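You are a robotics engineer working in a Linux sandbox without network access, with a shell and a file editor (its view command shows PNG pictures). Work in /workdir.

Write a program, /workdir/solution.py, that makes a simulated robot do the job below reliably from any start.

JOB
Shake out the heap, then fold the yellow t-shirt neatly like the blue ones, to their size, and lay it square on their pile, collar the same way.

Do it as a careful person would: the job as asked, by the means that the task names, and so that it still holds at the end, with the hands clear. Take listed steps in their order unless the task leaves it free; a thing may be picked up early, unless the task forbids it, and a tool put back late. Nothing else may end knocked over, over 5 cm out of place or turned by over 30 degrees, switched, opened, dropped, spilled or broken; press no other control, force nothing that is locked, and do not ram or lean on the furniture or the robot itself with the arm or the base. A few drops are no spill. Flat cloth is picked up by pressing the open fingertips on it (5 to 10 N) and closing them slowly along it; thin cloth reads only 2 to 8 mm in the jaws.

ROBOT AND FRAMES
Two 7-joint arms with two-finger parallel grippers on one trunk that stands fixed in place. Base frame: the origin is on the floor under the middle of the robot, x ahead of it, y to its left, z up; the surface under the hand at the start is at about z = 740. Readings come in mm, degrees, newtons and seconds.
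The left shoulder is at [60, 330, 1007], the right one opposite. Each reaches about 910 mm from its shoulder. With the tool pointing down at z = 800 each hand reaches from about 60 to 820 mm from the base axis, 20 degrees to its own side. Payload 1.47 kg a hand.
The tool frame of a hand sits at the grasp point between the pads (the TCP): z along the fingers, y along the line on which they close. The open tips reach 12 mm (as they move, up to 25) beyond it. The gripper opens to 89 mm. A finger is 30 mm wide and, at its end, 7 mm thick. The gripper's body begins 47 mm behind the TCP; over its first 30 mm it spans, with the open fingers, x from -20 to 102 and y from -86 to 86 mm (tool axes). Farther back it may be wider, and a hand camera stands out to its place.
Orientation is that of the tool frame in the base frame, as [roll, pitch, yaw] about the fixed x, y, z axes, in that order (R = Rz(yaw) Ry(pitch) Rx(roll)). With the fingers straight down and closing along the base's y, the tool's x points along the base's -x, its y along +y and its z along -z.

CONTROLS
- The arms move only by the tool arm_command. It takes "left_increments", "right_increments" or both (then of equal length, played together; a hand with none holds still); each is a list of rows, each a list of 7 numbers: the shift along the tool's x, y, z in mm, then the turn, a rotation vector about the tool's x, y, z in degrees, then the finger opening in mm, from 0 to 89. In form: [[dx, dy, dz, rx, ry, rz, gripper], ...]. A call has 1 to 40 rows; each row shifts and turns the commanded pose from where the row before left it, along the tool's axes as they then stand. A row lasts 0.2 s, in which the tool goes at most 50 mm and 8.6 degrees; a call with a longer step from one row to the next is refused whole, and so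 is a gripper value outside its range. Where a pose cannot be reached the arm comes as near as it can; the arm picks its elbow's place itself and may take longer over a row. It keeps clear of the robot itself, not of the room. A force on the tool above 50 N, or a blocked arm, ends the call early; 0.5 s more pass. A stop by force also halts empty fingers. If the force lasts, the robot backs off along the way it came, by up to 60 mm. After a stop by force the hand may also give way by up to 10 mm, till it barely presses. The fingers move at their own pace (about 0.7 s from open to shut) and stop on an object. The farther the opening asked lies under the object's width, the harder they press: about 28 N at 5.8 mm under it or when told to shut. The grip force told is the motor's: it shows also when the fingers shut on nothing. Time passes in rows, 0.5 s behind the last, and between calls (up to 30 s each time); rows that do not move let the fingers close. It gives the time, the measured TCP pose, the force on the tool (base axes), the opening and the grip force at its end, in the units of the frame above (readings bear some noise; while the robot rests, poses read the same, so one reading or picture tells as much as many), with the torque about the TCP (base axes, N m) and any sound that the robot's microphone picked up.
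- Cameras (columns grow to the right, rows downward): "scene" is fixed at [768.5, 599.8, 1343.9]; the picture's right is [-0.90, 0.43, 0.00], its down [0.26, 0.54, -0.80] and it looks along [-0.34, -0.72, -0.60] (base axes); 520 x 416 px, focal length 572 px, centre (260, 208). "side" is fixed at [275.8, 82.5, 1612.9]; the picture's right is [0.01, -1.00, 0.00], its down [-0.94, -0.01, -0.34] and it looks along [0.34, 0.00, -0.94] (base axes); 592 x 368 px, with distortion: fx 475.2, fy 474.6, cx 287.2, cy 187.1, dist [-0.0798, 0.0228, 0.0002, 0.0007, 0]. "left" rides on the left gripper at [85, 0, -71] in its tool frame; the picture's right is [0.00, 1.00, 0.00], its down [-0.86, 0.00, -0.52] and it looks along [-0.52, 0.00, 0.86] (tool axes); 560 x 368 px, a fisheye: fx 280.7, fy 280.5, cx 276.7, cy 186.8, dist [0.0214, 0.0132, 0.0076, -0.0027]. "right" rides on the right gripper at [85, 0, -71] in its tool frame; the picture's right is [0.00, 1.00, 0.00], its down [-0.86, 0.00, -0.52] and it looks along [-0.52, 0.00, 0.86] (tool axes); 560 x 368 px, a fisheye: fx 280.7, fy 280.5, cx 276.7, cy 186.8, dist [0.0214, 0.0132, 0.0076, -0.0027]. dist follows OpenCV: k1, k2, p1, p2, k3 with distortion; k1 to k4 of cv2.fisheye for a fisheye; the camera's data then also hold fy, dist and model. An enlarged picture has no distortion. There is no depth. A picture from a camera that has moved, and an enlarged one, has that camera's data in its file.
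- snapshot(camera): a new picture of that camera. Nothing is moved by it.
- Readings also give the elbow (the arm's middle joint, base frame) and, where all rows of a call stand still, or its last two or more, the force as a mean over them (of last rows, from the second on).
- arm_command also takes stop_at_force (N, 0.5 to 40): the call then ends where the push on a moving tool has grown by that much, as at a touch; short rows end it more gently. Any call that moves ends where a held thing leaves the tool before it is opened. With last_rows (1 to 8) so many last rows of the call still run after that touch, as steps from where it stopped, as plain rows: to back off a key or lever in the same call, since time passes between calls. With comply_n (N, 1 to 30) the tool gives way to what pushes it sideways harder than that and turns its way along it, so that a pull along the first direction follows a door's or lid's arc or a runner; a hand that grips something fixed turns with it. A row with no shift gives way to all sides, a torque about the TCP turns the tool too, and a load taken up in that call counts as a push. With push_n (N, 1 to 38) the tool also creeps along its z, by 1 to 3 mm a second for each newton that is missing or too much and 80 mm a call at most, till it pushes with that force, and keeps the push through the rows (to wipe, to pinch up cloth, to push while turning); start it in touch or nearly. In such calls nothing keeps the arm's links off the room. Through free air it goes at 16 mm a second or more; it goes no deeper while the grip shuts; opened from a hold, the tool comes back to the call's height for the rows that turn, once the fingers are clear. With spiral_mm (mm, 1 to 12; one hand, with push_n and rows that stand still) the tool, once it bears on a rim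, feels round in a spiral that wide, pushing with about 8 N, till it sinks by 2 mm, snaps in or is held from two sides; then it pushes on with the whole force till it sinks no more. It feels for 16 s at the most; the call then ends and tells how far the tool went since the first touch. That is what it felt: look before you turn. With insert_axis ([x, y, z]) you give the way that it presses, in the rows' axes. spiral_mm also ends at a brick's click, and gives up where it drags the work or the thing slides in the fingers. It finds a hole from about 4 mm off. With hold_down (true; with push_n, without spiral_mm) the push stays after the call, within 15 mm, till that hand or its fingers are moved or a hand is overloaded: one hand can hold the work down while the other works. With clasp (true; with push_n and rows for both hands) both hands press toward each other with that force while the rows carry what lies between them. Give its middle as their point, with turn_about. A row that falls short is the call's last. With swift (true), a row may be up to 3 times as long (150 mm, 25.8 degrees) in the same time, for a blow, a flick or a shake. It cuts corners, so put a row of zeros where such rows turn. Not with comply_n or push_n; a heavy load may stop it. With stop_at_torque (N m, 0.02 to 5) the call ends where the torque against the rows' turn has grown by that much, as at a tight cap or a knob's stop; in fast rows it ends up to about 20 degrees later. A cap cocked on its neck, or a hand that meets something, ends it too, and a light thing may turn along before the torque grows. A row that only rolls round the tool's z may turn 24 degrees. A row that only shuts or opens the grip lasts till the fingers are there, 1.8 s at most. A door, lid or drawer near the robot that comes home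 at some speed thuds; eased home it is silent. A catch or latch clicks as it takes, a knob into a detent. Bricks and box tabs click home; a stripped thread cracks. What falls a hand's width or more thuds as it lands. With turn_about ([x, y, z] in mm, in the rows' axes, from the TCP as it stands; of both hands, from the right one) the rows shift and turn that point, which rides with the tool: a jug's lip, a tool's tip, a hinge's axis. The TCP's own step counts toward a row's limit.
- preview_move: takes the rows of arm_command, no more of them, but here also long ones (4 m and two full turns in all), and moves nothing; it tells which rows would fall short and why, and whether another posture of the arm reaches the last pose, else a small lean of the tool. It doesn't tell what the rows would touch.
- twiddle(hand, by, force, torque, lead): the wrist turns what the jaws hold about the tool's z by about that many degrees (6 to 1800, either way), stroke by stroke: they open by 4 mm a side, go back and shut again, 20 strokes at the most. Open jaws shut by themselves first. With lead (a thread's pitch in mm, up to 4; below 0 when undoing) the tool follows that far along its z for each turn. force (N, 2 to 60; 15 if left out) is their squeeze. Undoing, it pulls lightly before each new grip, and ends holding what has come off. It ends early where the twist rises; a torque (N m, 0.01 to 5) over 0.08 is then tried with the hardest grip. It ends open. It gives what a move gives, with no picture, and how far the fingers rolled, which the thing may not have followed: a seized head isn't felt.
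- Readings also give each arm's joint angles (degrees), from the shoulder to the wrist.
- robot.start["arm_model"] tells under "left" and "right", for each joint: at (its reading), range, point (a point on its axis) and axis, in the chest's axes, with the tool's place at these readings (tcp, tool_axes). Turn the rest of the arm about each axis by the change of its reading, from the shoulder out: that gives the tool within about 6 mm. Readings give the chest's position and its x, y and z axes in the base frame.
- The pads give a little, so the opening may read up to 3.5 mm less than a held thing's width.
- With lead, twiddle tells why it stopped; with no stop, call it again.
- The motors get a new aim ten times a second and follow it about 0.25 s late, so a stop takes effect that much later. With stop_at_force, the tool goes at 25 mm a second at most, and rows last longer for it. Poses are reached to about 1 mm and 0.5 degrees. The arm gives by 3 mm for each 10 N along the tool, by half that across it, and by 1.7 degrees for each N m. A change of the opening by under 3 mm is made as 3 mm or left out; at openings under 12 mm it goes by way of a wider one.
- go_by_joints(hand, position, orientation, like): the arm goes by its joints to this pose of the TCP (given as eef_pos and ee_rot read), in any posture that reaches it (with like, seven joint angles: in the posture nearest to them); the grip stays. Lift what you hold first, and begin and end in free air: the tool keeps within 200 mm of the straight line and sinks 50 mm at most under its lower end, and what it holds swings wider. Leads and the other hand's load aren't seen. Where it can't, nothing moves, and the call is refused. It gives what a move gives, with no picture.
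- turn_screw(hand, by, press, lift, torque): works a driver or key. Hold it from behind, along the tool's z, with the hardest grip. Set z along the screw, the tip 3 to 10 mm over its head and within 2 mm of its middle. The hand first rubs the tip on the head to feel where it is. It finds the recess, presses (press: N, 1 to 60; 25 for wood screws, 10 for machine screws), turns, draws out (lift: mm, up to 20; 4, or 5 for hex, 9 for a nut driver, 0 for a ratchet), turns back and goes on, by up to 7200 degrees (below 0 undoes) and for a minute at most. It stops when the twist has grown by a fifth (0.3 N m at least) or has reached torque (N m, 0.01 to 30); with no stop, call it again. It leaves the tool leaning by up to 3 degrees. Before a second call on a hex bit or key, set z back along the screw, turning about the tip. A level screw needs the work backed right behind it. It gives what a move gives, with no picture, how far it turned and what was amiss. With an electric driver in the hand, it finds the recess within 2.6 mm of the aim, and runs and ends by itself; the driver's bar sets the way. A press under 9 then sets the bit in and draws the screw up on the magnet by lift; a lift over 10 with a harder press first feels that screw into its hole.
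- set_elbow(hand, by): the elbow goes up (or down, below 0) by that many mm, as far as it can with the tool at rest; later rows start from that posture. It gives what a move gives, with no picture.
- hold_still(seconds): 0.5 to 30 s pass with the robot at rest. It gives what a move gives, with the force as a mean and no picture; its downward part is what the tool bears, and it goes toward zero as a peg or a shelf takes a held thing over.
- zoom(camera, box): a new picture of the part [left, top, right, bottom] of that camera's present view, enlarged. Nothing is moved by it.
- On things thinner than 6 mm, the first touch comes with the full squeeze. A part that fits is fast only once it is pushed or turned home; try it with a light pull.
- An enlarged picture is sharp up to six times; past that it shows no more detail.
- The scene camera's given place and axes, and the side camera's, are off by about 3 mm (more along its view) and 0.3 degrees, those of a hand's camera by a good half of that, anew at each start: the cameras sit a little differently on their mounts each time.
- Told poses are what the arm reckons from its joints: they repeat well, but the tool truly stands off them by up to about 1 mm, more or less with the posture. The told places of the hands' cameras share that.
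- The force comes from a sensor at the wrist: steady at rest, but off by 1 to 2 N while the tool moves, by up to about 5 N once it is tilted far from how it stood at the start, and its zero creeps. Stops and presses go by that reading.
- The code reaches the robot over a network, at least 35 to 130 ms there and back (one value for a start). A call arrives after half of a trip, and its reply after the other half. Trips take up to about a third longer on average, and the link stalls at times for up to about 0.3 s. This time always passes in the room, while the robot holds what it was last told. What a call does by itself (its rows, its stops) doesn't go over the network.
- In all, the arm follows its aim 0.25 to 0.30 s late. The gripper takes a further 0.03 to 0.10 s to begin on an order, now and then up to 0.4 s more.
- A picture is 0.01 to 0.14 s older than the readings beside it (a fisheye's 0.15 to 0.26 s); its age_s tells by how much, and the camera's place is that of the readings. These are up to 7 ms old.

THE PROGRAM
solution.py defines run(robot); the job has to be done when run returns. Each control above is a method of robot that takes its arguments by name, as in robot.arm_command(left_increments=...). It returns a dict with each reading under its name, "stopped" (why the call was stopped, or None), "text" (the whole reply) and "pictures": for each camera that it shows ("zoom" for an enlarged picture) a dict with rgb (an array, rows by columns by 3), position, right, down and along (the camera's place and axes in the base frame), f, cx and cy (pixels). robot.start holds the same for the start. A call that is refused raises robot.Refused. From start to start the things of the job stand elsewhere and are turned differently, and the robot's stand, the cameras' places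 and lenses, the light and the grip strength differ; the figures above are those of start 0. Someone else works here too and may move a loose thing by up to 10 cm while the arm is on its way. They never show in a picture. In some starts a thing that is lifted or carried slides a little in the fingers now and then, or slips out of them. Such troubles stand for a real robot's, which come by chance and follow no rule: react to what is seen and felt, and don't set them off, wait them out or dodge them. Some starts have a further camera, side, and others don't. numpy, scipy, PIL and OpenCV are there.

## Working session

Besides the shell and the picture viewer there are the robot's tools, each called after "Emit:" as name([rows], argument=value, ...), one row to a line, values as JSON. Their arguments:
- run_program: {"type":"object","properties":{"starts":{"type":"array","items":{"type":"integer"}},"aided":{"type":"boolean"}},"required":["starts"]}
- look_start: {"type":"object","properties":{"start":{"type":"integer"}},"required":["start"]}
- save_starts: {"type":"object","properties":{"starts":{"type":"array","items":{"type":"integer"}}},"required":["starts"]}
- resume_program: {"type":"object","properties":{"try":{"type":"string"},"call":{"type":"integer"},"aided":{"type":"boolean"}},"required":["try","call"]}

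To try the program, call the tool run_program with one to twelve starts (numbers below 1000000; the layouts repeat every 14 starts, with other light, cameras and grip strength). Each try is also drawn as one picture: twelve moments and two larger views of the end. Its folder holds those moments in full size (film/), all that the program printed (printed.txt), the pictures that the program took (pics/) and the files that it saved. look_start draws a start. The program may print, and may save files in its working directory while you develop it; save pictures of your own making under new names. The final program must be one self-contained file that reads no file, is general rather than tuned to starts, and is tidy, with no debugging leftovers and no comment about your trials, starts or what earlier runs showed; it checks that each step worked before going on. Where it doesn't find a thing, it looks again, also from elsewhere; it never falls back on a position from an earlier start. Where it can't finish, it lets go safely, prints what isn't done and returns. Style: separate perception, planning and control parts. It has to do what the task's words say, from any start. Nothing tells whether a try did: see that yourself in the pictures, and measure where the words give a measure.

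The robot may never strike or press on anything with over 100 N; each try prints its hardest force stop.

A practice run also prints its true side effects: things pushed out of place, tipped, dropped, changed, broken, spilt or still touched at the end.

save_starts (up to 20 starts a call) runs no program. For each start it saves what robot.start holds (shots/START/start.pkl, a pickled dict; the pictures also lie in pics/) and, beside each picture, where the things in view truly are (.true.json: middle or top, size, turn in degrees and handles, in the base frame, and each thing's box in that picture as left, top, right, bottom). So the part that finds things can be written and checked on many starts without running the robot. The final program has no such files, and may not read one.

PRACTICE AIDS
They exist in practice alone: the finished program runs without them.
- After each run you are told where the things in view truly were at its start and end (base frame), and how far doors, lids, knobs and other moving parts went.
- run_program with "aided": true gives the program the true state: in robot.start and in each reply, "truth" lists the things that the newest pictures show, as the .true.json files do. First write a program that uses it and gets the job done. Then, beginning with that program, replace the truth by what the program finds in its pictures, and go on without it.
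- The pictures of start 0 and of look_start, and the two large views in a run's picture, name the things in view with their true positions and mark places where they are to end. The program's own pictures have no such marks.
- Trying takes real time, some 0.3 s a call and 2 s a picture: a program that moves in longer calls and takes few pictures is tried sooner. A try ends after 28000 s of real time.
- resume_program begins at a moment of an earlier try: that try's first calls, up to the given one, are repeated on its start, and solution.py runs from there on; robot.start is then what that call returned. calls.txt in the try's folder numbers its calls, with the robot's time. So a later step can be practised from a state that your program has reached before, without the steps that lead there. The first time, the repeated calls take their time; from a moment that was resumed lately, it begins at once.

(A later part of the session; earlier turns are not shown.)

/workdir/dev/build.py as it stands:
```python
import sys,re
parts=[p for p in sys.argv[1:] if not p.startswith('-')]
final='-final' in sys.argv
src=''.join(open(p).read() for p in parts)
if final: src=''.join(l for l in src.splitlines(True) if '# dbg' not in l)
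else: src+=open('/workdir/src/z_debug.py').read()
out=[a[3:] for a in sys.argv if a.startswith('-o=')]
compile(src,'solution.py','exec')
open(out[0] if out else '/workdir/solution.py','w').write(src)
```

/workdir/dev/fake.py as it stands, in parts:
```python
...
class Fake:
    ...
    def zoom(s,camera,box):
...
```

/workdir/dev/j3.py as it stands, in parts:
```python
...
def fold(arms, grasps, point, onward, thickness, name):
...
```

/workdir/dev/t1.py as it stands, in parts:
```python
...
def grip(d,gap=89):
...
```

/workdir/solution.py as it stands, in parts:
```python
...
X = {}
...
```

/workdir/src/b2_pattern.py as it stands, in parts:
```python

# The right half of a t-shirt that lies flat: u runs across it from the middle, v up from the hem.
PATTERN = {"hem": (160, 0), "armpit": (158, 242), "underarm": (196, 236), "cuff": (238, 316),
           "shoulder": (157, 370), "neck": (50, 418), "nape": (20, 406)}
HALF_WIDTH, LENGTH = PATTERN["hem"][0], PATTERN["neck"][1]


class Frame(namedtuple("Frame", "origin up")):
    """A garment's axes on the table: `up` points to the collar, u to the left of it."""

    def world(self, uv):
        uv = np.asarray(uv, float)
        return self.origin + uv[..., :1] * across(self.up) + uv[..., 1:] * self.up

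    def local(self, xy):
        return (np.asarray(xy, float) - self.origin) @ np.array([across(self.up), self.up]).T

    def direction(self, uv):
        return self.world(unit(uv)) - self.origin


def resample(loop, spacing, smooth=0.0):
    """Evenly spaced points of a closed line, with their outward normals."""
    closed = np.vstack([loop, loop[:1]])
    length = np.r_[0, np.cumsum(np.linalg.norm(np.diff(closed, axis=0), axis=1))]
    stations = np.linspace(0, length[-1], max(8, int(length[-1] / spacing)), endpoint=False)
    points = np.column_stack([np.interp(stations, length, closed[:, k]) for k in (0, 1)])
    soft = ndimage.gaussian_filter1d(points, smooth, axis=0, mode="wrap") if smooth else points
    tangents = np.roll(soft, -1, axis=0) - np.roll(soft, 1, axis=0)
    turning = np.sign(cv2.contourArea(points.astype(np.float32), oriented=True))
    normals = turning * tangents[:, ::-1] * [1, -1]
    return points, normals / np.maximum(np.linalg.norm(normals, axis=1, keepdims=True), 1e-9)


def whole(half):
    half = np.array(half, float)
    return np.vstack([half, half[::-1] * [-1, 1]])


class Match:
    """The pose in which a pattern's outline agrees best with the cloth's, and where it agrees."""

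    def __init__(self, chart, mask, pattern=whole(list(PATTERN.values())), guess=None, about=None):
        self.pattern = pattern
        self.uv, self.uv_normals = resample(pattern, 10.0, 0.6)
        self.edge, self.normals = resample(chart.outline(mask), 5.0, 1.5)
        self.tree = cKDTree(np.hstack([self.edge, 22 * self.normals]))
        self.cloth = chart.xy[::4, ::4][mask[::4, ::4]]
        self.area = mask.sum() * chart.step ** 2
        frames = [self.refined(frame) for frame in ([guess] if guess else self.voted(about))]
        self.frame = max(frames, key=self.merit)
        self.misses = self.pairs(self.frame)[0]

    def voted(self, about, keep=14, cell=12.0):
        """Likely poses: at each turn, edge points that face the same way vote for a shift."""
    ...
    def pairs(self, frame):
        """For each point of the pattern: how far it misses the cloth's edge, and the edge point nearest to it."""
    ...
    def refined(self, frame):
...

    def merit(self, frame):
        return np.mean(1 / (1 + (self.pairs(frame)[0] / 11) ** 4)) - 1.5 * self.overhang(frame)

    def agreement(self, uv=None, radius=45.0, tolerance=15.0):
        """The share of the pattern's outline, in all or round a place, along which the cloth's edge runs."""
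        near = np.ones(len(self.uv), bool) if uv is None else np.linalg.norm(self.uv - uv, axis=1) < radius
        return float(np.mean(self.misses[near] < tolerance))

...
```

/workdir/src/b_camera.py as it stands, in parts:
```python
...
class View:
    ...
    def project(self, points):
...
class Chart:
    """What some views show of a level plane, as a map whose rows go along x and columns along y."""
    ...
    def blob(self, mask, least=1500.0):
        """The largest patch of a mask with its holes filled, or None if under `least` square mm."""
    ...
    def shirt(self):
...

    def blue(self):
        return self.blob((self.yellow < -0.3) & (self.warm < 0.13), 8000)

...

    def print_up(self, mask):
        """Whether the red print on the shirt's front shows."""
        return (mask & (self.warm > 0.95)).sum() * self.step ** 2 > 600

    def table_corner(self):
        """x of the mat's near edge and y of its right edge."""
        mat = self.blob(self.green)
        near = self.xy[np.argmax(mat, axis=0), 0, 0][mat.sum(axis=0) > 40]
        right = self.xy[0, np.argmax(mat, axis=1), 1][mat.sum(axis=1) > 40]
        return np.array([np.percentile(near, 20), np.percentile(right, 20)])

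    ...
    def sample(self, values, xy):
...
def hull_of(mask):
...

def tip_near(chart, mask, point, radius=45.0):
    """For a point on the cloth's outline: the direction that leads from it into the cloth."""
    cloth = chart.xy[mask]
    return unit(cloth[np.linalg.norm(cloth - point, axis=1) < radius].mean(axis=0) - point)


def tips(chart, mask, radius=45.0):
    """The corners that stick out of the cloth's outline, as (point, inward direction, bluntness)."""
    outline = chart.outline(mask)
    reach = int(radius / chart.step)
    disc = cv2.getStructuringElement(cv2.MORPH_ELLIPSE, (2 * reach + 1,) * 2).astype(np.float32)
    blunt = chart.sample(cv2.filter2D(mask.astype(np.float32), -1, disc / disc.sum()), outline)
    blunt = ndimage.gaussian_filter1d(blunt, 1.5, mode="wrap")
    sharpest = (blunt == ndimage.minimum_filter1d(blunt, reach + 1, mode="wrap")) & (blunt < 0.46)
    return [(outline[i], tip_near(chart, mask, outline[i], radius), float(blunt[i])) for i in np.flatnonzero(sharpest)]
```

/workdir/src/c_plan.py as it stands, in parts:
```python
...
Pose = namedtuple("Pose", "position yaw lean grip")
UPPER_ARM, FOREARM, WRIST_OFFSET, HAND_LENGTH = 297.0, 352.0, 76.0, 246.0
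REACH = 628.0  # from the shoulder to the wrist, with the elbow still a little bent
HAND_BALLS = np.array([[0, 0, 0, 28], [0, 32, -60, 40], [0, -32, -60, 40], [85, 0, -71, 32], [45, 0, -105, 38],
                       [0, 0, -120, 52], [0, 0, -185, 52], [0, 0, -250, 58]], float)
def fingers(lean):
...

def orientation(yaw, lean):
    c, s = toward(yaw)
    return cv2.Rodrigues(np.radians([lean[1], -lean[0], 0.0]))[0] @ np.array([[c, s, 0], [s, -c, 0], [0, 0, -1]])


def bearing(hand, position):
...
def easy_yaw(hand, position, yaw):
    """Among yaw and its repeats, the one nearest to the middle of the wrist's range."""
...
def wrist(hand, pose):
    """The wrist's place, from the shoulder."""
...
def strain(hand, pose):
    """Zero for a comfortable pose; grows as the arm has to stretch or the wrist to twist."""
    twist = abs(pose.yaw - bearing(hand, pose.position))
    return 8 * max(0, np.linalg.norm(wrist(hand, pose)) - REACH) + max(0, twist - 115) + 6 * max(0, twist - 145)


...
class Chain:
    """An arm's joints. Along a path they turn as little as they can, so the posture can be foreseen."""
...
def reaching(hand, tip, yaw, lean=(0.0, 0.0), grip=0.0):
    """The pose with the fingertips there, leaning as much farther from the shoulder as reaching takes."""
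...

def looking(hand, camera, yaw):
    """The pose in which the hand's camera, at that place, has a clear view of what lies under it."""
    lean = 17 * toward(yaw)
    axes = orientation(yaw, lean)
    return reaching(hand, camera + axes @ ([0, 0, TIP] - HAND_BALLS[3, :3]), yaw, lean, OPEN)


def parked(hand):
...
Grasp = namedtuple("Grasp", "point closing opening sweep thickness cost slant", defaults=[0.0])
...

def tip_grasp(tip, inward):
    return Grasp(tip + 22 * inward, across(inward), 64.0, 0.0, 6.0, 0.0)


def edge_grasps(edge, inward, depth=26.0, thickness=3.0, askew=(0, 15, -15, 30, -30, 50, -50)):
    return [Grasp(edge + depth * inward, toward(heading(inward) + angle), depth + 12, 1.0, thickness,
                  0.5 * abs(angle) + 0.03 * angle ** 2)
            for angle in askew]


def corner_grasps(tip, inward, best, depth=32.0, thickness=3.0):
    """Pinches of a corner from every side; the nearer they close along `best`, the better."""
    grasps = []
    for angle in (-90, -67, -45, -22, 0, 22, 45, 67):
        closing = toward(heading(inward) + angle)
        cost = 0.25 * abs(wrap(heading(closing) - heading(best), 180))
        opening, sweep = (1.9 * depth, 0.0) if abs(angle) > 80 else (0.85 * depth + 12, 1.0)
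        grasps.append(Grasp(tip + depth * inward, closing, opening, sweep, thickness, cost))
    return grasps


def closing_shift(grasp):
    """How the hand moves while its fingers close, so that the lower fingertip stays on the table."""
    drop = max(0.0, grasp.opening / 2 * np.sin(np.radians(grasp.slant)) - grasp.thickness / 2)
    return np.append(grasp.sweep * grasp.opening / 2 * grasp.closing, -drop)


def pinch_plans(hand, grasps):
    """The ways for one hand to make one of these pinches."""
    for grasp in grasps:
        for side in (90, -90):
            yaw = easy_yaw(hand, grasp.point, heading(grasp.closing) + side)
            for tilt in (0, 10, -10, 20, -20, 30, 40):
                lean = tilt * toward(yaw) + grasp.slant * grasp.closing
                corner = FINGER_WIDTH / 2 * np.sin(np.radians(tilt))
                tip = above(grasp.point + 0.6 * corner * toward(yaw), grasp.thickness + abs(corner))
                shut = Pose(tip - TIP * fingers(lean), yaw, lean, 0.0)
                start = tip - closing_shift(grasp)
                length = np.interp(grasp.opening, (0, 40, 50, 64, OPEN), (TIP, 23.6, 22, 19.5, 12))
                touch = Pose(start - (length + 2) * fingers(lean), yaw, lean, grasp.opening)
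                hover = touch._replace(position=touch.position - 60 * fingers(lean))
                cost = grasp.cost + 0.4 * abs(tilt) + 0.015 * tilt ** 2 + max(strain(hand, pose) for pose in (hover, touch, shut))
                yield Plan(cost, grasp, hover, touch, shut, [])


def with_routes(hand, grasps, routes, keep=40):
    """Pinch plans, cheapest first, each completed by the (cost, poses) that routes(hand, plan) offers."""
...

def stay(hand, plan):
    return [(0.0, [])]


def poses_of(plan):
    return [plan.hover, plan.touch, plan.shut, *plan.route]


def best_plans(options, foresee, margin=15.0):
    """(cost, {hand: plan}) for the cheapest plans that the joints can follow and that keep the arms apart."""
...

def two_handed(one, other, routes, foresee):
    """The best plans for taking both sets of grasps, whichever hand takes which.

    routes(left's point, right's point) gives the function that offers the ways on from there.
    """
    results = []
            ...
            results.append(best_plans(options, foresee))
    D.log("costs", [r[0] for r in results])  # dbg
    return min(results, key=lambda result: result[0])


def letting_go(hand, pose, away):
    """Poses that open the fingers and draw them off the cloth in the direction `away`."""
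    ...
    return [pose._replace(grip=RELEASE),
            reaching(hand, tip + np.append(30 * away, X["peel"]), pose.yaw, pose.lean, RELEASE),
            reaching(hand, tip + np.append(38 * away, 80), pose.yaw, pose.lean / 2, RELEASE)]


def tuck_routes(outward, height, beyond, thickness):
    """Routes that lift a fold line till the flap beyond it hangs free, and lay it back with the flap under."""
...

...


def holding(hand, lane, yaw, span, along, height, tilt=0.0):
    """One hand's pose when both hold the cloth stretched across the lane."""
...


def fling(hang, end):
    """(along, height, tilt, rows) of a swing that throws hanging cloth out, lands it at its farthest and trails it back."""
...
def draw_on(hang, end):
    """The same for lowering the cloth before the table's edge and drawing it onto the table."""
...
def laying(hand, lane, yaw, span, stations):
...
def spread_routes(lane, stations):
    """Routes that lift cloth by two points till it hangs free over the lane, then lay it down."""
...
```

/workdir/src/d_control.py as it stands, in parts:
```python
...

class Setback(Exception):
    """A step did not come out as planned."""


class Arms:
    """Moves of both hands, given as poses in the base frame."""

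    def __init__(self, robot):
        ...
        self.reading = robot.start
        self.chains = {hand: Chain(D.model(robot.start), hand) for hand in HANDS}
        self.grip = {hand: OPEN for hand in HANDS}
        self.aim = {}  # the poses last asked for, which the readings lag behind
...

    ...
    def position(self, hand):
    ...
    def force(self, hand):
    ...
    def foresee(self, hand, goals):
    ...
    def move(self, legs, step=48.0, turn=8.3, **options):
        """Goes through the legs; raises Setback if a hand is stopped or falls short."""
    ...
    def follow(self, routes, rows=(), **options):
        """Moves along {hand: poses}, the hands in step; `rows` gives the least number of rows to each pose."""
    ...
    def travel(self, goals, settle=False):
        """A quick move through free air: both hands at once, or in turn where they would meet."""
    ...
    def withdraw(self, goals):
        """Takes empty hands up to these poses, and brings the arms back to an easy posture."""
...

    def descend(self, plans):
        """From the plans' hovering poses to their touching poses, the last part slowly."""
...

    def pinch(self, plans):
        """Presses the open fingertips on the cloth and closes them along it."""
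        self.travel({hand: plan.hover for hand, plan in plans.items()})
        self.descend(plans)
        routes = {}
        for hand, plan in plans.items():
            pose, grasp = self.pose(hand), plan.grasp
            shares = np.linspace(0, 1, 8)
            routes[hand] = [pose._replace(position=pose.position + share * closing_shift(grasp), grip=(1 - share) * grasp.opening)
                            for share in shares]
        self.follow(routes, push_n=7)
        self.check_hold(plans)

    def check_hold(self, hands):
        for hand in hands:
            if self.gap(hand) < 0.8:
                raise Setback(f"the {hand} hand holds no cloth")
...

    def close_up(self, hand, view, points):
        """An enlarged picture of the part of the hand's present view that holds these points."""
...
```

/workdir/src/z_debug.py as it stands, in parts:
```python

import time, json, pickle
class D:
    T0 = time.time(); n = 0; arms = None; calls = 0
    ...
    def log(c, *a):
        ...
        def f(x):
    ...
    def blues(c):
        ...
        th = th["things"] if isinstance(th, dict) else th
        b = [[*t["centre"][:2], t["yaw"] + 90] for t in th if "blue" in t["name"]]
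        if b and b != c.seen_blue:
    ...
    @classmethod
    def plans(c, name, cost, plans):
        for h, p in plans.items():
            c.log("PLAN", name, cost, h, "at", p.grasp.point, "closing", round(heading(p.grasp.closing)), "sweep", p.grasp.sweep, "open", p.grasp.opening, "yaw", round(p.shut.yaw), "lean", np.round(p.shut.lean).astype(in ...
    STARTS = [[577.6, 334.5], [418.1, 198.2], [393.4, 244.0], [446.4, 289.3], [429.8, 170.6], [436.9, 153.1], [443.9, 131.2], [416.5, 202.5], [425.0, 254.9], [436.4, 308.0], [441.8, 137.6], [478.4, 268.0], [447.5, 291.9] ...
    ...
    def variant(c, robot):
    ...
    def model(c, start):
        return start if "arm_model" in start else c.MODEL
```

View /workdir/tmp/m1.jpg

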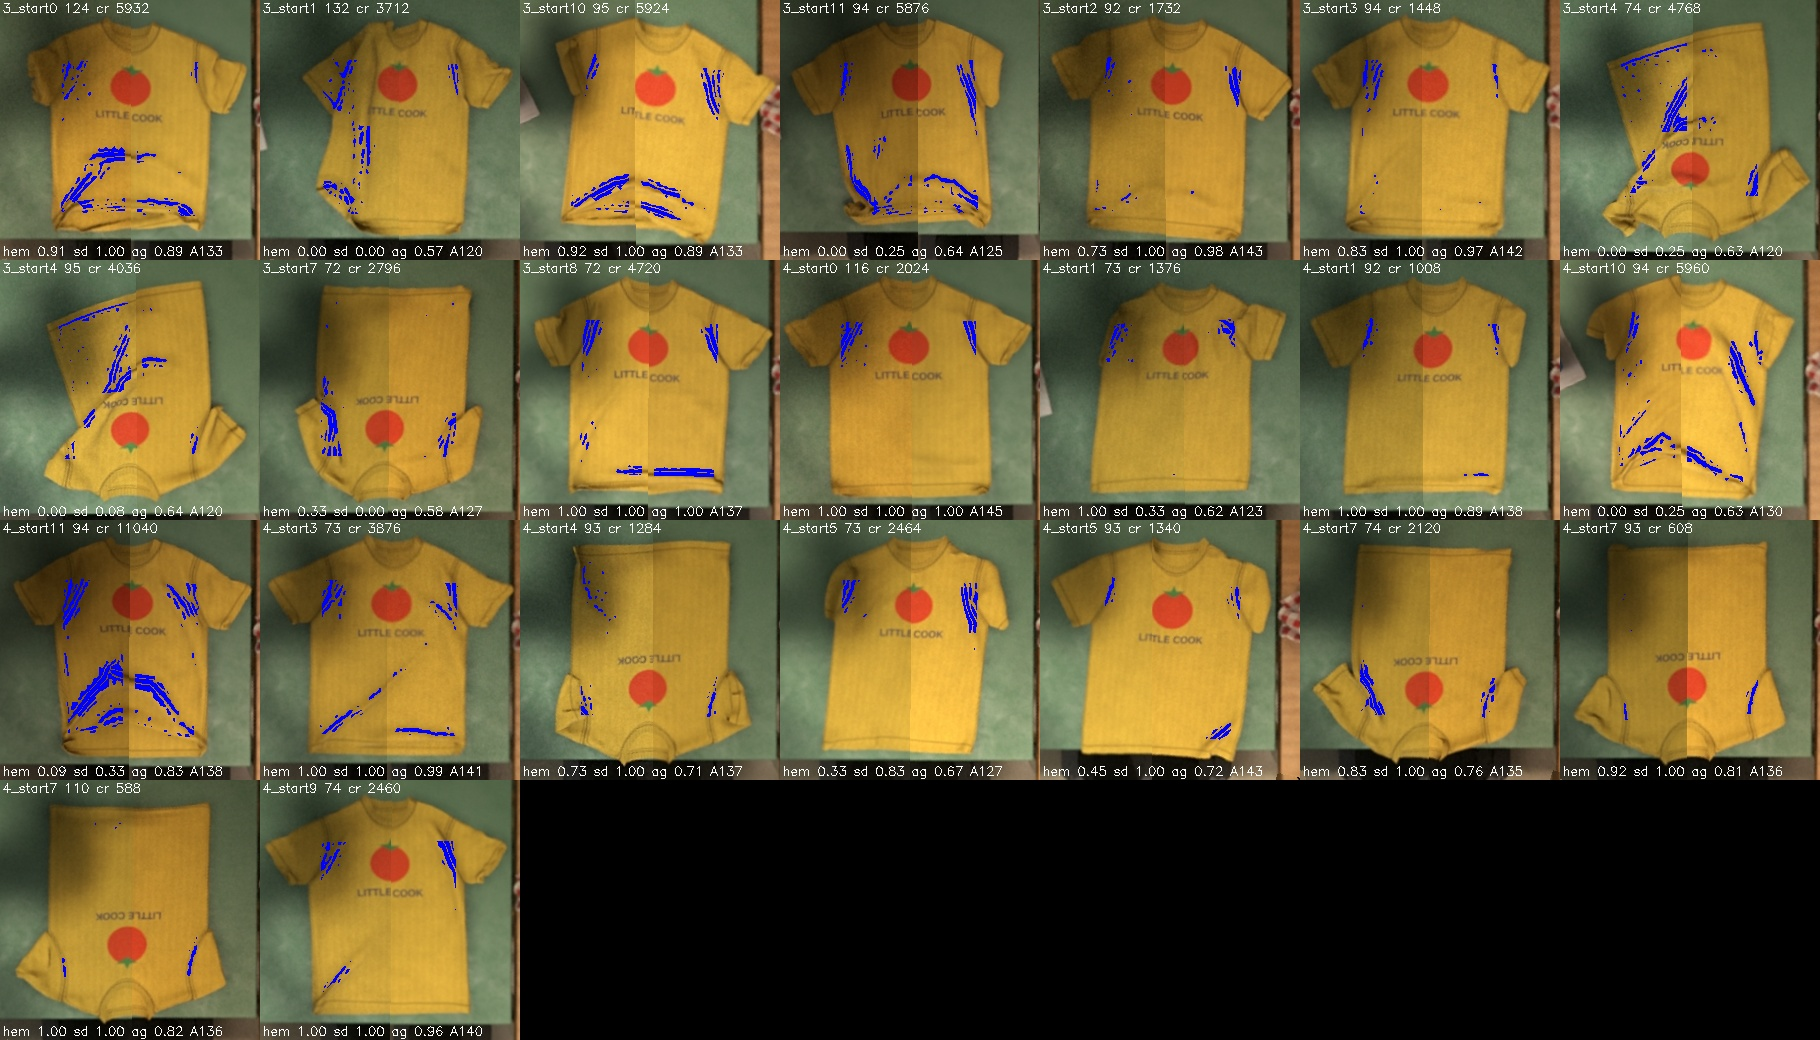

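```bash
cd /workdir; cat > src/a_head.py <<'E'
"""Shake out the yellow t-shirt, fold it like the blue ones and lay it on their pile.

The shirt is shaken out and spread, front up, on a free lane of the table. Its sides and then its lower
half are tucked under. The folded shirt is slid behind the pile's collar end and drawn onto the pile by
its fold; where that place is out of reach, the pile's board is pulled nearer and pushed back afterwards.

Lengths are in mm, angles in degrees, forces in N, places in the robot's base frame.
"""
from collections import namedtuple

import cv2
import numpy as np
from scipy import ndimage
from scipy.spatial import cKDTree
from scipy.spatial.transform import Rotation

HANDS = ("left", "right")
SIDE = {"left": 1, "right": -1}
OTHER = {"left": "right", "right": "left"}
SHOULDER = {"left": np.array([60.0, 330.0, 1007.0]), "right": np.array([60.0, -330.0, 1007.0])}
TABLE_Z = 740.0
OPEN = 89.0
RELEASE = 24.0  # the opening that lets cloth go
TIP = 25.0  # the shut fingers end this far beyond the TCP
FINGER_WIDTH = 30.0


class Setback(Exception):
    """A step did not come out as planned."""


def unit(v):
    v = np.asarray(v, float)
    return v / max(np.linalg.norm(v), 1e-9)


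def heading(v):
    return float(np.degrees(np.arctan2(v[1], v[0])))


def toward(angle):
    return np.array([np.cos(np.radians(angle)), np.sin(np.radians(angle))])


def wrap(angle, period=360.0):
    return (angle + period / 2) % period - period / 2


def across(v):
    return np.array([-v[1], v[0]])


def above(xy, height):
    return np.array([xy[0], xy[1], TABLE_Z + height])


class Frame(namedtuple("Frame", "origin up")):
    """Axes on the table: v runs along `up`, which points to a garment's collar, and u to the left of it."""

    def world(self, uv):
        uv = np.asarray(uv, float)
        return self.origin + uv[..., :1] * across(self.up) + uv[..., 1:] * self.up

    def local(self, xy):
        return (np.asarray(xy, float) - self.origin) @ np.array([across(self.up), self.up]).T

    def direction(self, uv):
        return self.world(unit(uv)) - self.origin

    def shifted(self, uv):
        return Frame(self.world(uv), self.up)

    def turn_to(self, other):
        return wrap(heading(other.up) - heading(self.up))


class Box(namedtuple("Box", "frame width length")):
    """A rectangle on the table, with its frame at the middle."""

    def corners(self):
        return self.frame.world(np.array([[1, 1], [1, -1], [-1, -1], [-1, 1]]) * [self.width / 2, self.length / 2])

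    def end(self, sign):
        """The middle of the collar's end (sign 1) or of the other."""
        return self.frame.world((0, sign * self.length / 2))


E
python - <<'E'
p='/workdir/src/b_camera.py'
s=open(p).read()
a=s.index('    def blue(self):'); b=s.index('    def print_up')
s=s[:a]+'''    def blue(self, least=8000.0):
        return self.blob((self.yellow < -0.3) & (self.warm < 0.13), least)

    def board(self, middle, near_edge):
        """The white board that lies round this place, with the part of it that is covered."""
        white = self.seen & (self.warm > 0.13) & (self.yellow < np.minimum(self.warm - 0.2, 0.05))
        white &= (np.linalg.norm(self.xy - middle, axis=-1) < 240) & (self.xy[..., 0] > near_edge + 3)
        white = ndimage.binary_opening(white, np.ones((3, 3)))
        return hull_of(white) if white.sum() * self.step ** 2 > 3000 else None

'''+s[b:]
s=s.replace('''        return np.array([np.percentile(near, 20), np.percentile(right, 20)])''','''        return np.percentile(near, 20), np.percentile(right, 20)''')
s=s.replace('''    outline = chart.outline(mask)
    reach = int''','''    outline = chart.outline(mask)
    in_view = chart.sample(ndimage.binary_erosion(chart.seen, iterations=6), outline) > 0.5
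    reach = int''').replace('''    return [(outline[i], tip_near(chart, mask, outline[i], radius), float(blunt[i])) for i in np.flatnonzero(sharpest)]''',
'''    return [Tip(outline[i], way_in(chart, mask, outline[i], radius), blunt[i]) for i in np.flatnonzero(sharpest & in_view)]''').replace('def tip_near(chart, mask, point, radius=45.0)','def way_in(chart, mask, point, radius)').replace('''of the cloth's outline, as (point, inward direction, bluntness).''',"of the cloth's outline.")
s=s.replace('''def way_in(''','''Tip = namedtuple("Tip", "point inward bluntness")


def way_in(''')
open(p,'w').write(s)

p='/workdir/src/b2_pattern.py'
s=open(p).read()
a=s.index('class Frame('); b=s.index('def resample')
s=s[:a]+s[b:]
s=s.replace('''HALF_WIDTH, LENGTH = PATTERN["hem"][0], PATTERN["neck"][1]''','''HALF_WIDTH, LENGTH = PATTERN["hem"][0], PATTERN["neck"][1]


def shoulder_line(u):
    """v of the shirt's upper edge."""
    return float(np.interp(u, *zip(PATTERN["neck"], PATTERN["shoulder"])))


def pattern_of(folded=(), at=0.0):
    """The shirt's outline, with these sides (1, -1) folded under at that distance from the middle."""
    narrow = [(at, 0), (at, shoulder_line(at)), PATTERN["neck"], PATTERN["nape"]]
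    left, right = (np.array(narrow if side in folded else list(PATTERN.values()), float) for side in (1, -1))
    return np.vstack([left, right[::-1] * [-1, 1]])''').replace("The right half","One half")
a=s.index('def whole('); b=s.index('class Match')
s=s[:a]+s[b:]
s=s.replace('''pattern=whole(list(PATTERN.values())), guess=None, about=None):
        self.pattern = pattern''','''pattern, guess=None, about=None):
        self.chart, self.mask, self.pattern = chart, mask, pattern''')
s=s.replace('''        frames = [self.refined(frame) for frame in ([guess] if guess else self.voted(about))]
        self.frame = max(frames, key=self.merit)
        self.misses = self.pairs(self.frame)[0]
''','''        self.frame = max(map(self.refined, [guess] if guess else self.voted(about)), key=self.rating)
        self.misses, self.partners = self.pairs(self.frame)
        self.merit = self.rating(self.frame)
''').replace("def merit(self, frame)","def rating(self, frame)")
s=s[:s.index('    def agreement')]+'''    def agreement(self, uv, radius, tolerance=15.0):
        """The share of the pattern's outline round a place along which the cloth's edge runs."""
        return float(np.mean(self.misses[np.linalg.norm(self.uv - uv, axis=1) < radius] < tolerance))

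    def edge_at(self, uv):
        """The point of the cloth's edge that answers to this point of the pattern's."""
        return self.edge[self.partners[np.argmin(np.linalg.norm(self.uv - uv, axis=1))]]

    def nearest(self, point):
        return self.edge[np.argmin(np.linalg.norm(self.edge - point, axis=1))]

    def hem_corner(self, side):
        """The point of the cloth's edge, near the pattern's corner, that lies farthest out."""
        off = np.linalg.norm(self.edge - self.frame.world((side * HALF_WIDTH, 0)), axis=1)
        near = self.edge[off < max(70.0, off.min() + 20)]
        return near[np.argmax(near @ self.frame.direction((side, -1)))]

    def stray(self, side, at):
        """How far the cloth's edge strays, at the most, from a fold along this side."""
        u, v = self.frame.local(self.edge).T
        return float(np.max(abs(side * u - at), where=(side * u > 0) & (v > 30) & (v < shoulder_line(at) - 22), initial=0))

    def creased(self):
        """The area of the creases on the shirt's body, away from its seams and its print."""
        u, v = np.moveaxis(abs(self.frame.local(self.chart.xy)), -1, 0)
        body = (v > 28) & (v < 335) & np.where(v < 205, u < 135, (u > 70) & (u < 95))
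        return (creases(self.chart, self.mask) & body).sum() * self.chart.step ** 2
'''
open(p,'w').write(s)
E
cat > src/b3_box.py <<'E'


def box_of(chart, mask, up):
    """The rectangle that a patch's edges follow, with its axis near `up`."""
    outline, normals = resample(chart.outline(mask), 3.0, 4.0)
    angles = np.degrees(np.arctan2(normals[:, 1], normals[:, 0]))
    axis = np.degrees(np.angle(np.exp(4j * np.radians(angles)).sum())) / 4
    for _ in range(3):
        off = wrap(angles - axis, 90)
        axis += np.average(off, weights=np.exp(-(off / 10) ** 2))
    frame = Frame(np.zeros(2), toward(heading(up) + wrap(axis - heading(up), 90)))
    low, high = np.percentile(frame.local(outline), (1.5, 98.5), axis=0)
    return Box(frame.shifted((low + high) / 2), *(high - low))


def collar_of(chart, mask):
    """The deepest point of the notch that the collar leaves in a folded shirt's outline."""
    depth = ndimage.distance_transform_edt(hull_of(mask)) * ~mask
    return chart.xy[depth >= depth.max() - 1].mean(axis=0)


def folded_box(chart, mask):
    """The rectangle round a folded shirt, with its axis toward the collar."""
    return box_of(chart, mask, collar_of(chart, mask) - chart.xy[mask].mean(axis=0))


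def creases(chart, mask):
    """Where the plain yellow parts of a patch show the shading of a crease."""
    plain = mask & (abs(chart.warm - 0.45) < 0.2) & (chart.yellow > 0.55)
    plain &= ndimage.maximum_filter(chart.source, 3) == ndimage.minimum_filter(chart.source, 3)
    shading = cv2.GaussianBlur(chart.light, (0, 0), 1.0) - cv2.GaussianBlur(chart.light, (0, 0), 2.5)
    return ndimage.binary_erosion(plain, iterations=5) & (abs(shading) > 0.025)


def protrusion(chart, mask, box):
    """How far anything sticks out of a folded shirt's sides and of its fold."""
    u, v = box.frame.local(chart.outline(mask)).T
    edges = [(side * u, abs(v) < box.length / 2 - 30) for side in (1, -1)] + [(-v, abs(u) < box.width / 2 - 20)]
    return max(out.max() - np.median(out[along & (out > 0)]) for out, along in edges)


def flaws(chart, mask, box, model, slack=0.0):
    """What keeps the shirt in this box from being folded as neatly as the model."""
    collar = box.frame.local(collar_of(chart, mask))
    D.log("NEAT", box.frame.origin, heading(box.frame.up), "size", box.width, box.length, "model", model.width, model.length, "out", protrusion(chart, mask, box), "fill", mask.sum() * chart.step ** 2 / (box.width * box.length), "collar", collar, "creases", creases(chart, mask).sum() * 4)  # dbg
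    checks = {
        "its size is off": max(abs(box.width - model.width - 3), abs(box.length - model.length - 3)) > 20 + slack,
        "a part sticks out": protrusion(chart, mask, box) > 15 + slack,
        "it is not square": mask.sum() * chart.step ** 2 < (0.87 - slack / 200) * box.width * box.length,
        "its collar does not show in the middle": abs(collar[0]) > 22 + slack or collar[1] < 0 or not chart.print_up(mask)}
    return [flaw for flaw, found in checks.items() if found]


def near_end(chart, box):
    """v, in the box's frame, of the blue shirt's fold, of which only a part needs to show; None if too little does."""
    blue = chart.blue(600.0)
    if blue is None:
        return None
    u, v = box.frame.local(chart.xy[blue]).T
    strips = [v[abs(u - middle) < 5] for middle in range(-65, 66, 10)]
    ends = [strip.min() for strip in strips if len(strip) > 20]
    return float(np.percentile(ends, 35)) if len(ends) > 2 else None


def uncovered(chart, box):
    """How far blue cloth shows beyond the edges of a box."""
    blue = ndimage.binary_opening(chart.seen & (chart.yellow < -0.3) & (chart.warm < 0.13), np.ones((3, 3)))
    beyond = np.max(abs(box.frame.local(chart.xy[blue])) - [box.width / 2, box.length / 2], axis=1)
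    return float(np.max(beyond, where=beyond < 150, initial=0))
E
python - <<'E'
p='/workdir/src/c_plan.py'
s=open(p).read()
s=s.replace('''REACH = 628.0  # from the shoulder to the wrist, with the elbow still a little bent
''','''NEAREST, REACH = 170.0, 628.0  # from the shoulder to the wrist, with the elbow neither shut nor straight
''')
s=s.replace('''def orientation(yaw, lean):''','''def finger_length(opening):
    """How far the fingertips reach beyond the TCP."""
    return np.interp(opening, (0, 40, 50, 64, OPEN), (TIP, 23.6, 22, 19.5, 12))


def orientation(yaw, lean):''')
s=s.replace('''    """Zero for a comfortable pose; grows as the arm has to stretch or the wrist to twist."""
    twist = abs(pose.yaw - bearing(hand, pose.position))
    return 8 * max(0, np.linalg.norm(wrist(hand, pose)) - REACH) + max(0, twist - 115) + 6 * max(0, twist - 145)''',
'''    """Zero for a comfortable pose; grows as the arm has to stretch or to fold up, or the wrist to twist."""
    span, twist = np.linalg.norm(wrist(hand, pose)), abs(pose.yaw - bearing(hand, pose.position))
    return 8 * max(0, span - REACH) + 2 * max(0, NEAREST - span) + max(0, twist - 115) + 6 * max(0, twist - 145)''')
s=s.replace('''def looking(hand''','''def standing(hand, point, height, yaw, opening, least_tilt=0):
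    """The pose with both open fingertips at this height, leaning about their closing line as far as reaching takes."""
    camera_up = toward(yaw) @ toward(bearing(hand, point)) > 0
    for tilt in range(least_tilt, 46 if camera_up else 21, 2):
        lean = (tilt if camera_up else -tilt) * toward(yaw)
        tip = above(point, height + FINGER_WIDTH / 2 * np.sin(np.radians(tilt)))
        pose = Pose(tip - finger_length(opening) * fingers(lean), yaw, lean, opening)
        if np.linalg.norm(wrist(hand, pose)) <= REACH:
            break
    return pose


def raised(pose, height):
    return pose._replace(position=pose.position + [0, 0, height])


def looking(hand''')
s=s.replace('''def tip_grasp(tip, inward):
    return Grasp(tip + 22 * inward, across(inward), 64.0, 0.0, 6.0, 0.0)


def edge_grasps(edge, inward, depth=26.0, thickness=3.0, askew=(0, 15, -15, 30, -30, 50, -50)):
    return [Grasp(edge + depth * inward, toward(heading(inward) + angle), depth + 12, 1.0, thickness,
                  0.5 * abs(angle) + 0.03 * angle ** 2)
            for angle in askew]
''','''def tip_grasps(tip):
    return [Grasp(tip.point + 22 * tip.inward, across(tip.inward), 64.0, 0.0, 6.0, 0.0)]


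def edge_grasps(edge, inward, depth):
    """Pinches that sweep an edge, with all its layers, against the finger that stands on the cloth."""
    return [Grasp(edge + depth * inward, toward(heading(inward) + angle), depth + 12, 1.0, 3.0,
                  0.5 * abs(angle) + 0.03 * angle ** 2) for angle in (0, 15, -15, 30, -30, 50, -50)]


def ridge_grasps(point, outward, thickness):
    """Pinches that raise a ridge through the point, and leave the cloth on its inner side in place."""
    return [Grasp(point - 20 * outward, toward(heading(-outward) + angle), 40.0, 1.0, thickness, 0.1 * angle ** 2)
            for angle in (0, 12, -12, 24, -24)]


def fold_grasps(packet):
    """Pinches that scoop up the middle of a folded shirt's fold."""
    up = packet.frame.up
    return [Grasp(packet.end(-1) + 30 * up, up, 42.0, 1.0, 4.0, slant, slant) for slant in range(12, 40, 3)]
''')
a=s.index('def corner_grasps'); b=s.index('def closing_shift')
s=s[:a]+s[b:]
s=s.replace('''                length = np.interp(grasp.opening, (0, 40, 50, 64, OPEN), (TIP, 23.6, 22, 19.5, 12))
                touch = Pose(start - (length + 2) * fingers(lean), yaw, lean, grasp.opening)''','''                touch = Pose(start - (finger_length(grasp.opening) + 2) * fingers(lean), yaw, lean, grasp.opening)''')
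a=s.index('def stay('); b=s.index('def poses_of')
s=s[:a]+s[b:]
s=s.replace('''def two_handed(''','''def one_handed(hand, grasps, routes, foresee):
    return best_plans({hand: with_routes(hand, grasps, routes)}, foresee)[1]


def two_handed(''')
s=s.replace('''    D.log("costs", [r[0] for r in results])  # dbg
    return min(results, key=lambda result: result[0])''','''    D.log("costs", [r[0] for r in results])  # dbg
    return min(results, key=lambda result: result[0])[1]''')
s=s.replace('X["peel"]','16')
a=s.index('def tuck_routes'); b=s.index('def holding')
s=s[:a]+'''def side_tuck(beyond):
    """(outward, height, share of the lean) that lift a fold line till its flap hangs free, and lay it on the flap."""
    return [(-52, 68, 0.0), (-138, 150, 0.0), (-85, 80, 0.6), (beyond / 2 - 35, 34, 0.9), (beyond, 14, 1.0)]


def half_tuck():
    """The same for the lower half, which stays on the table so that its flaps cannot spring open."""
    top = X["half"]
    return [(-47, 63, 0.0), (-0.9 * top, top, 0.0), (-46, top - 10, 0.3), (25, top - 48, 0.6), (70, 49, 0.9), (90, 22, 1.0)]


def tuck_routes(outward, stations, tension):
    """Routes along a tuck's stations, on which each hand draws outward along the fold by `tension`."""
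    def for_points(left, right):
        def routes(hand, plan):
            apart = SIDE[hand] * unit(left - right)
            sideways = plan.shut.lean - (plan.shut.lean @ outward) * outward
            for tilt, dodge in ((32, 0), (32, 16), (20, 0), (20, 16), (8, 0), (8, 16), (0, 0)):
                poses = [reaching(hand, above(plan.grasp.point + along * outward + (2 + tension * (1 - share)) * apart, rise),
                                  plan.shut.yaw, sideways - share * (tilt * outward + dodge * apart))
                         for along, rise, share in stations]
                yield 0.7 * (32 + poses[-1].lean @ outward) + 0.3 * dodge, poses + letting_go(hand, poses[-1], outward)
        return routes
    return for_points


'''+s[b:]
s+='''

def lift_routes(hand, plan):
    return [(0.3 * abs(plan.shut.yaw + 70 * SIDE[hand]), [reaching(hand, above(plan.grasp.point, 150), plan.shut.yaw)])]


# ---------------------------------------------------------------------------------------------
# Planning: the steps of the job
# ---------------------------------------------------------------------------------------------

Pile = namedtuple("Pile", "top board")
STAGE_GAP = 42.0  # room for a finger between the board and the folded shirt behind it
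STAGE_REACH = 775.0  # the farthest from its shoulder that a hand presses the folded shirt


def choose_lane(near_edge, right_edge, board):
    """The frame of the strip of table in which the shirt is spread: as nearly ahead as the room allows."""
    room = PATTERN["cuff"][0] + 7
    y = max(right_edge + room, min(0.0, board.corners()[:, 1].min() - room))
    return Frame(np.array([near_edge + 23, y]), np.array([1.0, 0.0]))


def next_hold(match, done, slack):
    """After the holds in `done`: "shake", "shoulders" or "hem", or None if the shirt lies flat, front up."""
    last = done[-1]
    shoulders = [match.agreement((side * 110, shoulder_line(110)), 40) for side in (1, -1)]
    hem, sides = (min(match.agreement((side * HALF_WIDTH, v), 60, 15 + slack) for side in (1, -1)) for v in (0, 170))
    smooth = hem > 0.4 and sides > 0.8 and match.creased() < 1700 + 200 * slack
    upper = min(shoulders) > 0.8 and match.agreement((0, 410), 75) > 0.7
    D.log("STATE", last, "merit", match.merit, "shoulders", shoulders, "hem", hem, "sides", sides, "collar", match.agreement((0, 410), 75), "creased", match.creased(), "front", match.chart.print_up(match.mask), "up", heading(match.frame.up), match.frame.origin, "area", match.area)  # dbg
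    if last == "hem" and smooth and upper and match.chart.print_up(match.mask):
        return None
    if len(done) > 6 and "shake" not in done[-7:]:
        return "shake"
    if last == "shoulders":
        return "hem" if match.area > 95000 else "shake"
    if last == "hem" and match.merit > 0.3:
        return "hem" if smooth and done[-2:] != ["hem", "hem"] else "shoulders"
    if match.area > 55000 and hem >= 0.5 and match.merit > 0.2:
        return "hem"
    return "shoulders" if match.merit > 0.3 and np.mean(shoulders) >= 0.5 else "shake"


def spread_plan(match, hold, lane, foresee):
    """(plans, stations, the way that the collar will point) for spreading the shirt, held by its shoulders or its hem."""
    frame = match.frame
    if hold == "shoulders":
        depth, inward, collar = 30.0, -frame.up, lane.up
        edges = [match.edge_at((side * 120, shoulder_line(120))) for side in (1, -1)]
        hang = shoulder_line(120) - depth
        stations = draw_on(hang, hang + 25)
    else:
        depth, inward, hang = 24.0, frame.up, LENGTH - 24.0
        edges = [match.nearest(match.hem_corner(side) + 25 * frame.direction((-side, 0))) for side in (1, -1)]
        flung = match.chart.print_up(match.mask) == (frame.up @ lane.up > 0)  # which way brings the front on top
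        stations, collar = (fling(hang, depth + 10), lane.up) if flung else (draw_on(hang, hang + 15), -lane.up)
    grasps = [edge_grasps(edge, inward, depth) for edge in edges]
    return two_handed(*grasps, spread_routes(lane, stations), foresee), stations, collar


def side_plan(match, side, at, beyond, foresee):
    """Plans that tuck a side under; the fold runs a little inward toward the hem, which will lie underneath."""
    frame, outward = match.frame, match.frame.direction((side, 0))
    hem = frame.local(match.nearest(frame.world((side * at, 0))))[1]
    points = frame.world([(side * (at - 3), hem + 22), (side * (at + 3), shoulder_line(at) - 24)])
    grasps = [ridge_grasps(point, outward, 4.0) for point in points]
    return two_handed(*grasps, tuck_routes(outward, side_tuck(beyond), 4.0), foresee)


def half_plan(strip, model, foresee):
    points = strip.world([(side * (model.width / 2 - 22), LENGTH - model.length - 2) for side in (1, -1)])
    grasps = [ridge_grasps(point, -strip.up, 8.0) for point in points]
    return two_handed(*grasps, tuck_routes(-strip.up, half_tuck(), 0.0), foresee)


def stage_of(pile, packet):
    """Where the folded shirt waits to be drawn onto the pile: in line with it, behind its collar's end."""
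    frame = pile.top.frame
    return frame.shifted((0, frame.local(pile.board.corners())[:, 1].max() + STAGE_GAP + packet.length / 2))


def pull_needed(hand, pile, packet, near_edge):
    """How far the board has to come along its axis, staying on the table, for the stage to be in reach."""
    way, stage = -pile.board.frame.up, stage_of(pile, packet).origin
    for pull in range(0, 400, 5):
        in_reach = np.linalg.norm(stage + pull * way - SHOULDER[hand][:2]) <= STAGE_REACH
        on_table = stage[0] + pull * way[0] > near_edge + packet.length / 2
        if in_reach and on_table or (pile.board.corners() + pull * way)[:, 0].min() < near_edge + 15:
            return float(pull)
    return 0.0


def shove_poses(hand, board, distance):
    """(hover, set down, pushed, backed off): the sides of the open fingers push a board along its axis."""
    sign = np.sign(distance)
    way, edge = sign * board.frame.up, board.end(-sign)
    camera_ahead = way @ toward(bearing(hand, edge)) > 0
    yaw = easy_yaw(hand, edge, heading(way if camera_ahead else -way))
    lead = 6.0 if camera_ahead else FINGER_WIDTH / 2  # from the fingertips' middle to where they touch
    down, pushed, clear = (standing(hand, edge + along * way, 2.5, yaw, 70.0, 18 * camera_ahead)
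                           for along in (-27, abs(distance) - lead, abs(distance) - 27))
    return raised(down, 95), down, pushed, raised(clear, 10)


def way_to_stage(pile, packet):
    """The frames through which the folded shirt is slid round the board; it is first turned where there is room."""
    frame, stage = pile.top.frame, stage_of(pile, packet)
    u, v = frame.local(packet.frame.origin)
    side, behind = np.sign(u), frame.local(stage.origin)[1]
    beside = (side * frame.local(pile.board.corners())[:, 0]).max() + 14
    if v > behind - 45:
        return [stage]
    room = beside + np.hypot(packet.width, packet.length) / 2
    if abs(packet.frame.turn_to(frame)) > (45 if abs(u) > room else 12):
        return [frame.shifted((side * max(abs(u), room), v))]
    return [frame.shifted((side * (beside + packet.width / 2), behind - 28)), frame.shifted((side * (beside + 50), behind - 6)), stage]


def slide_poses(hand, start, frames, height, foresee):
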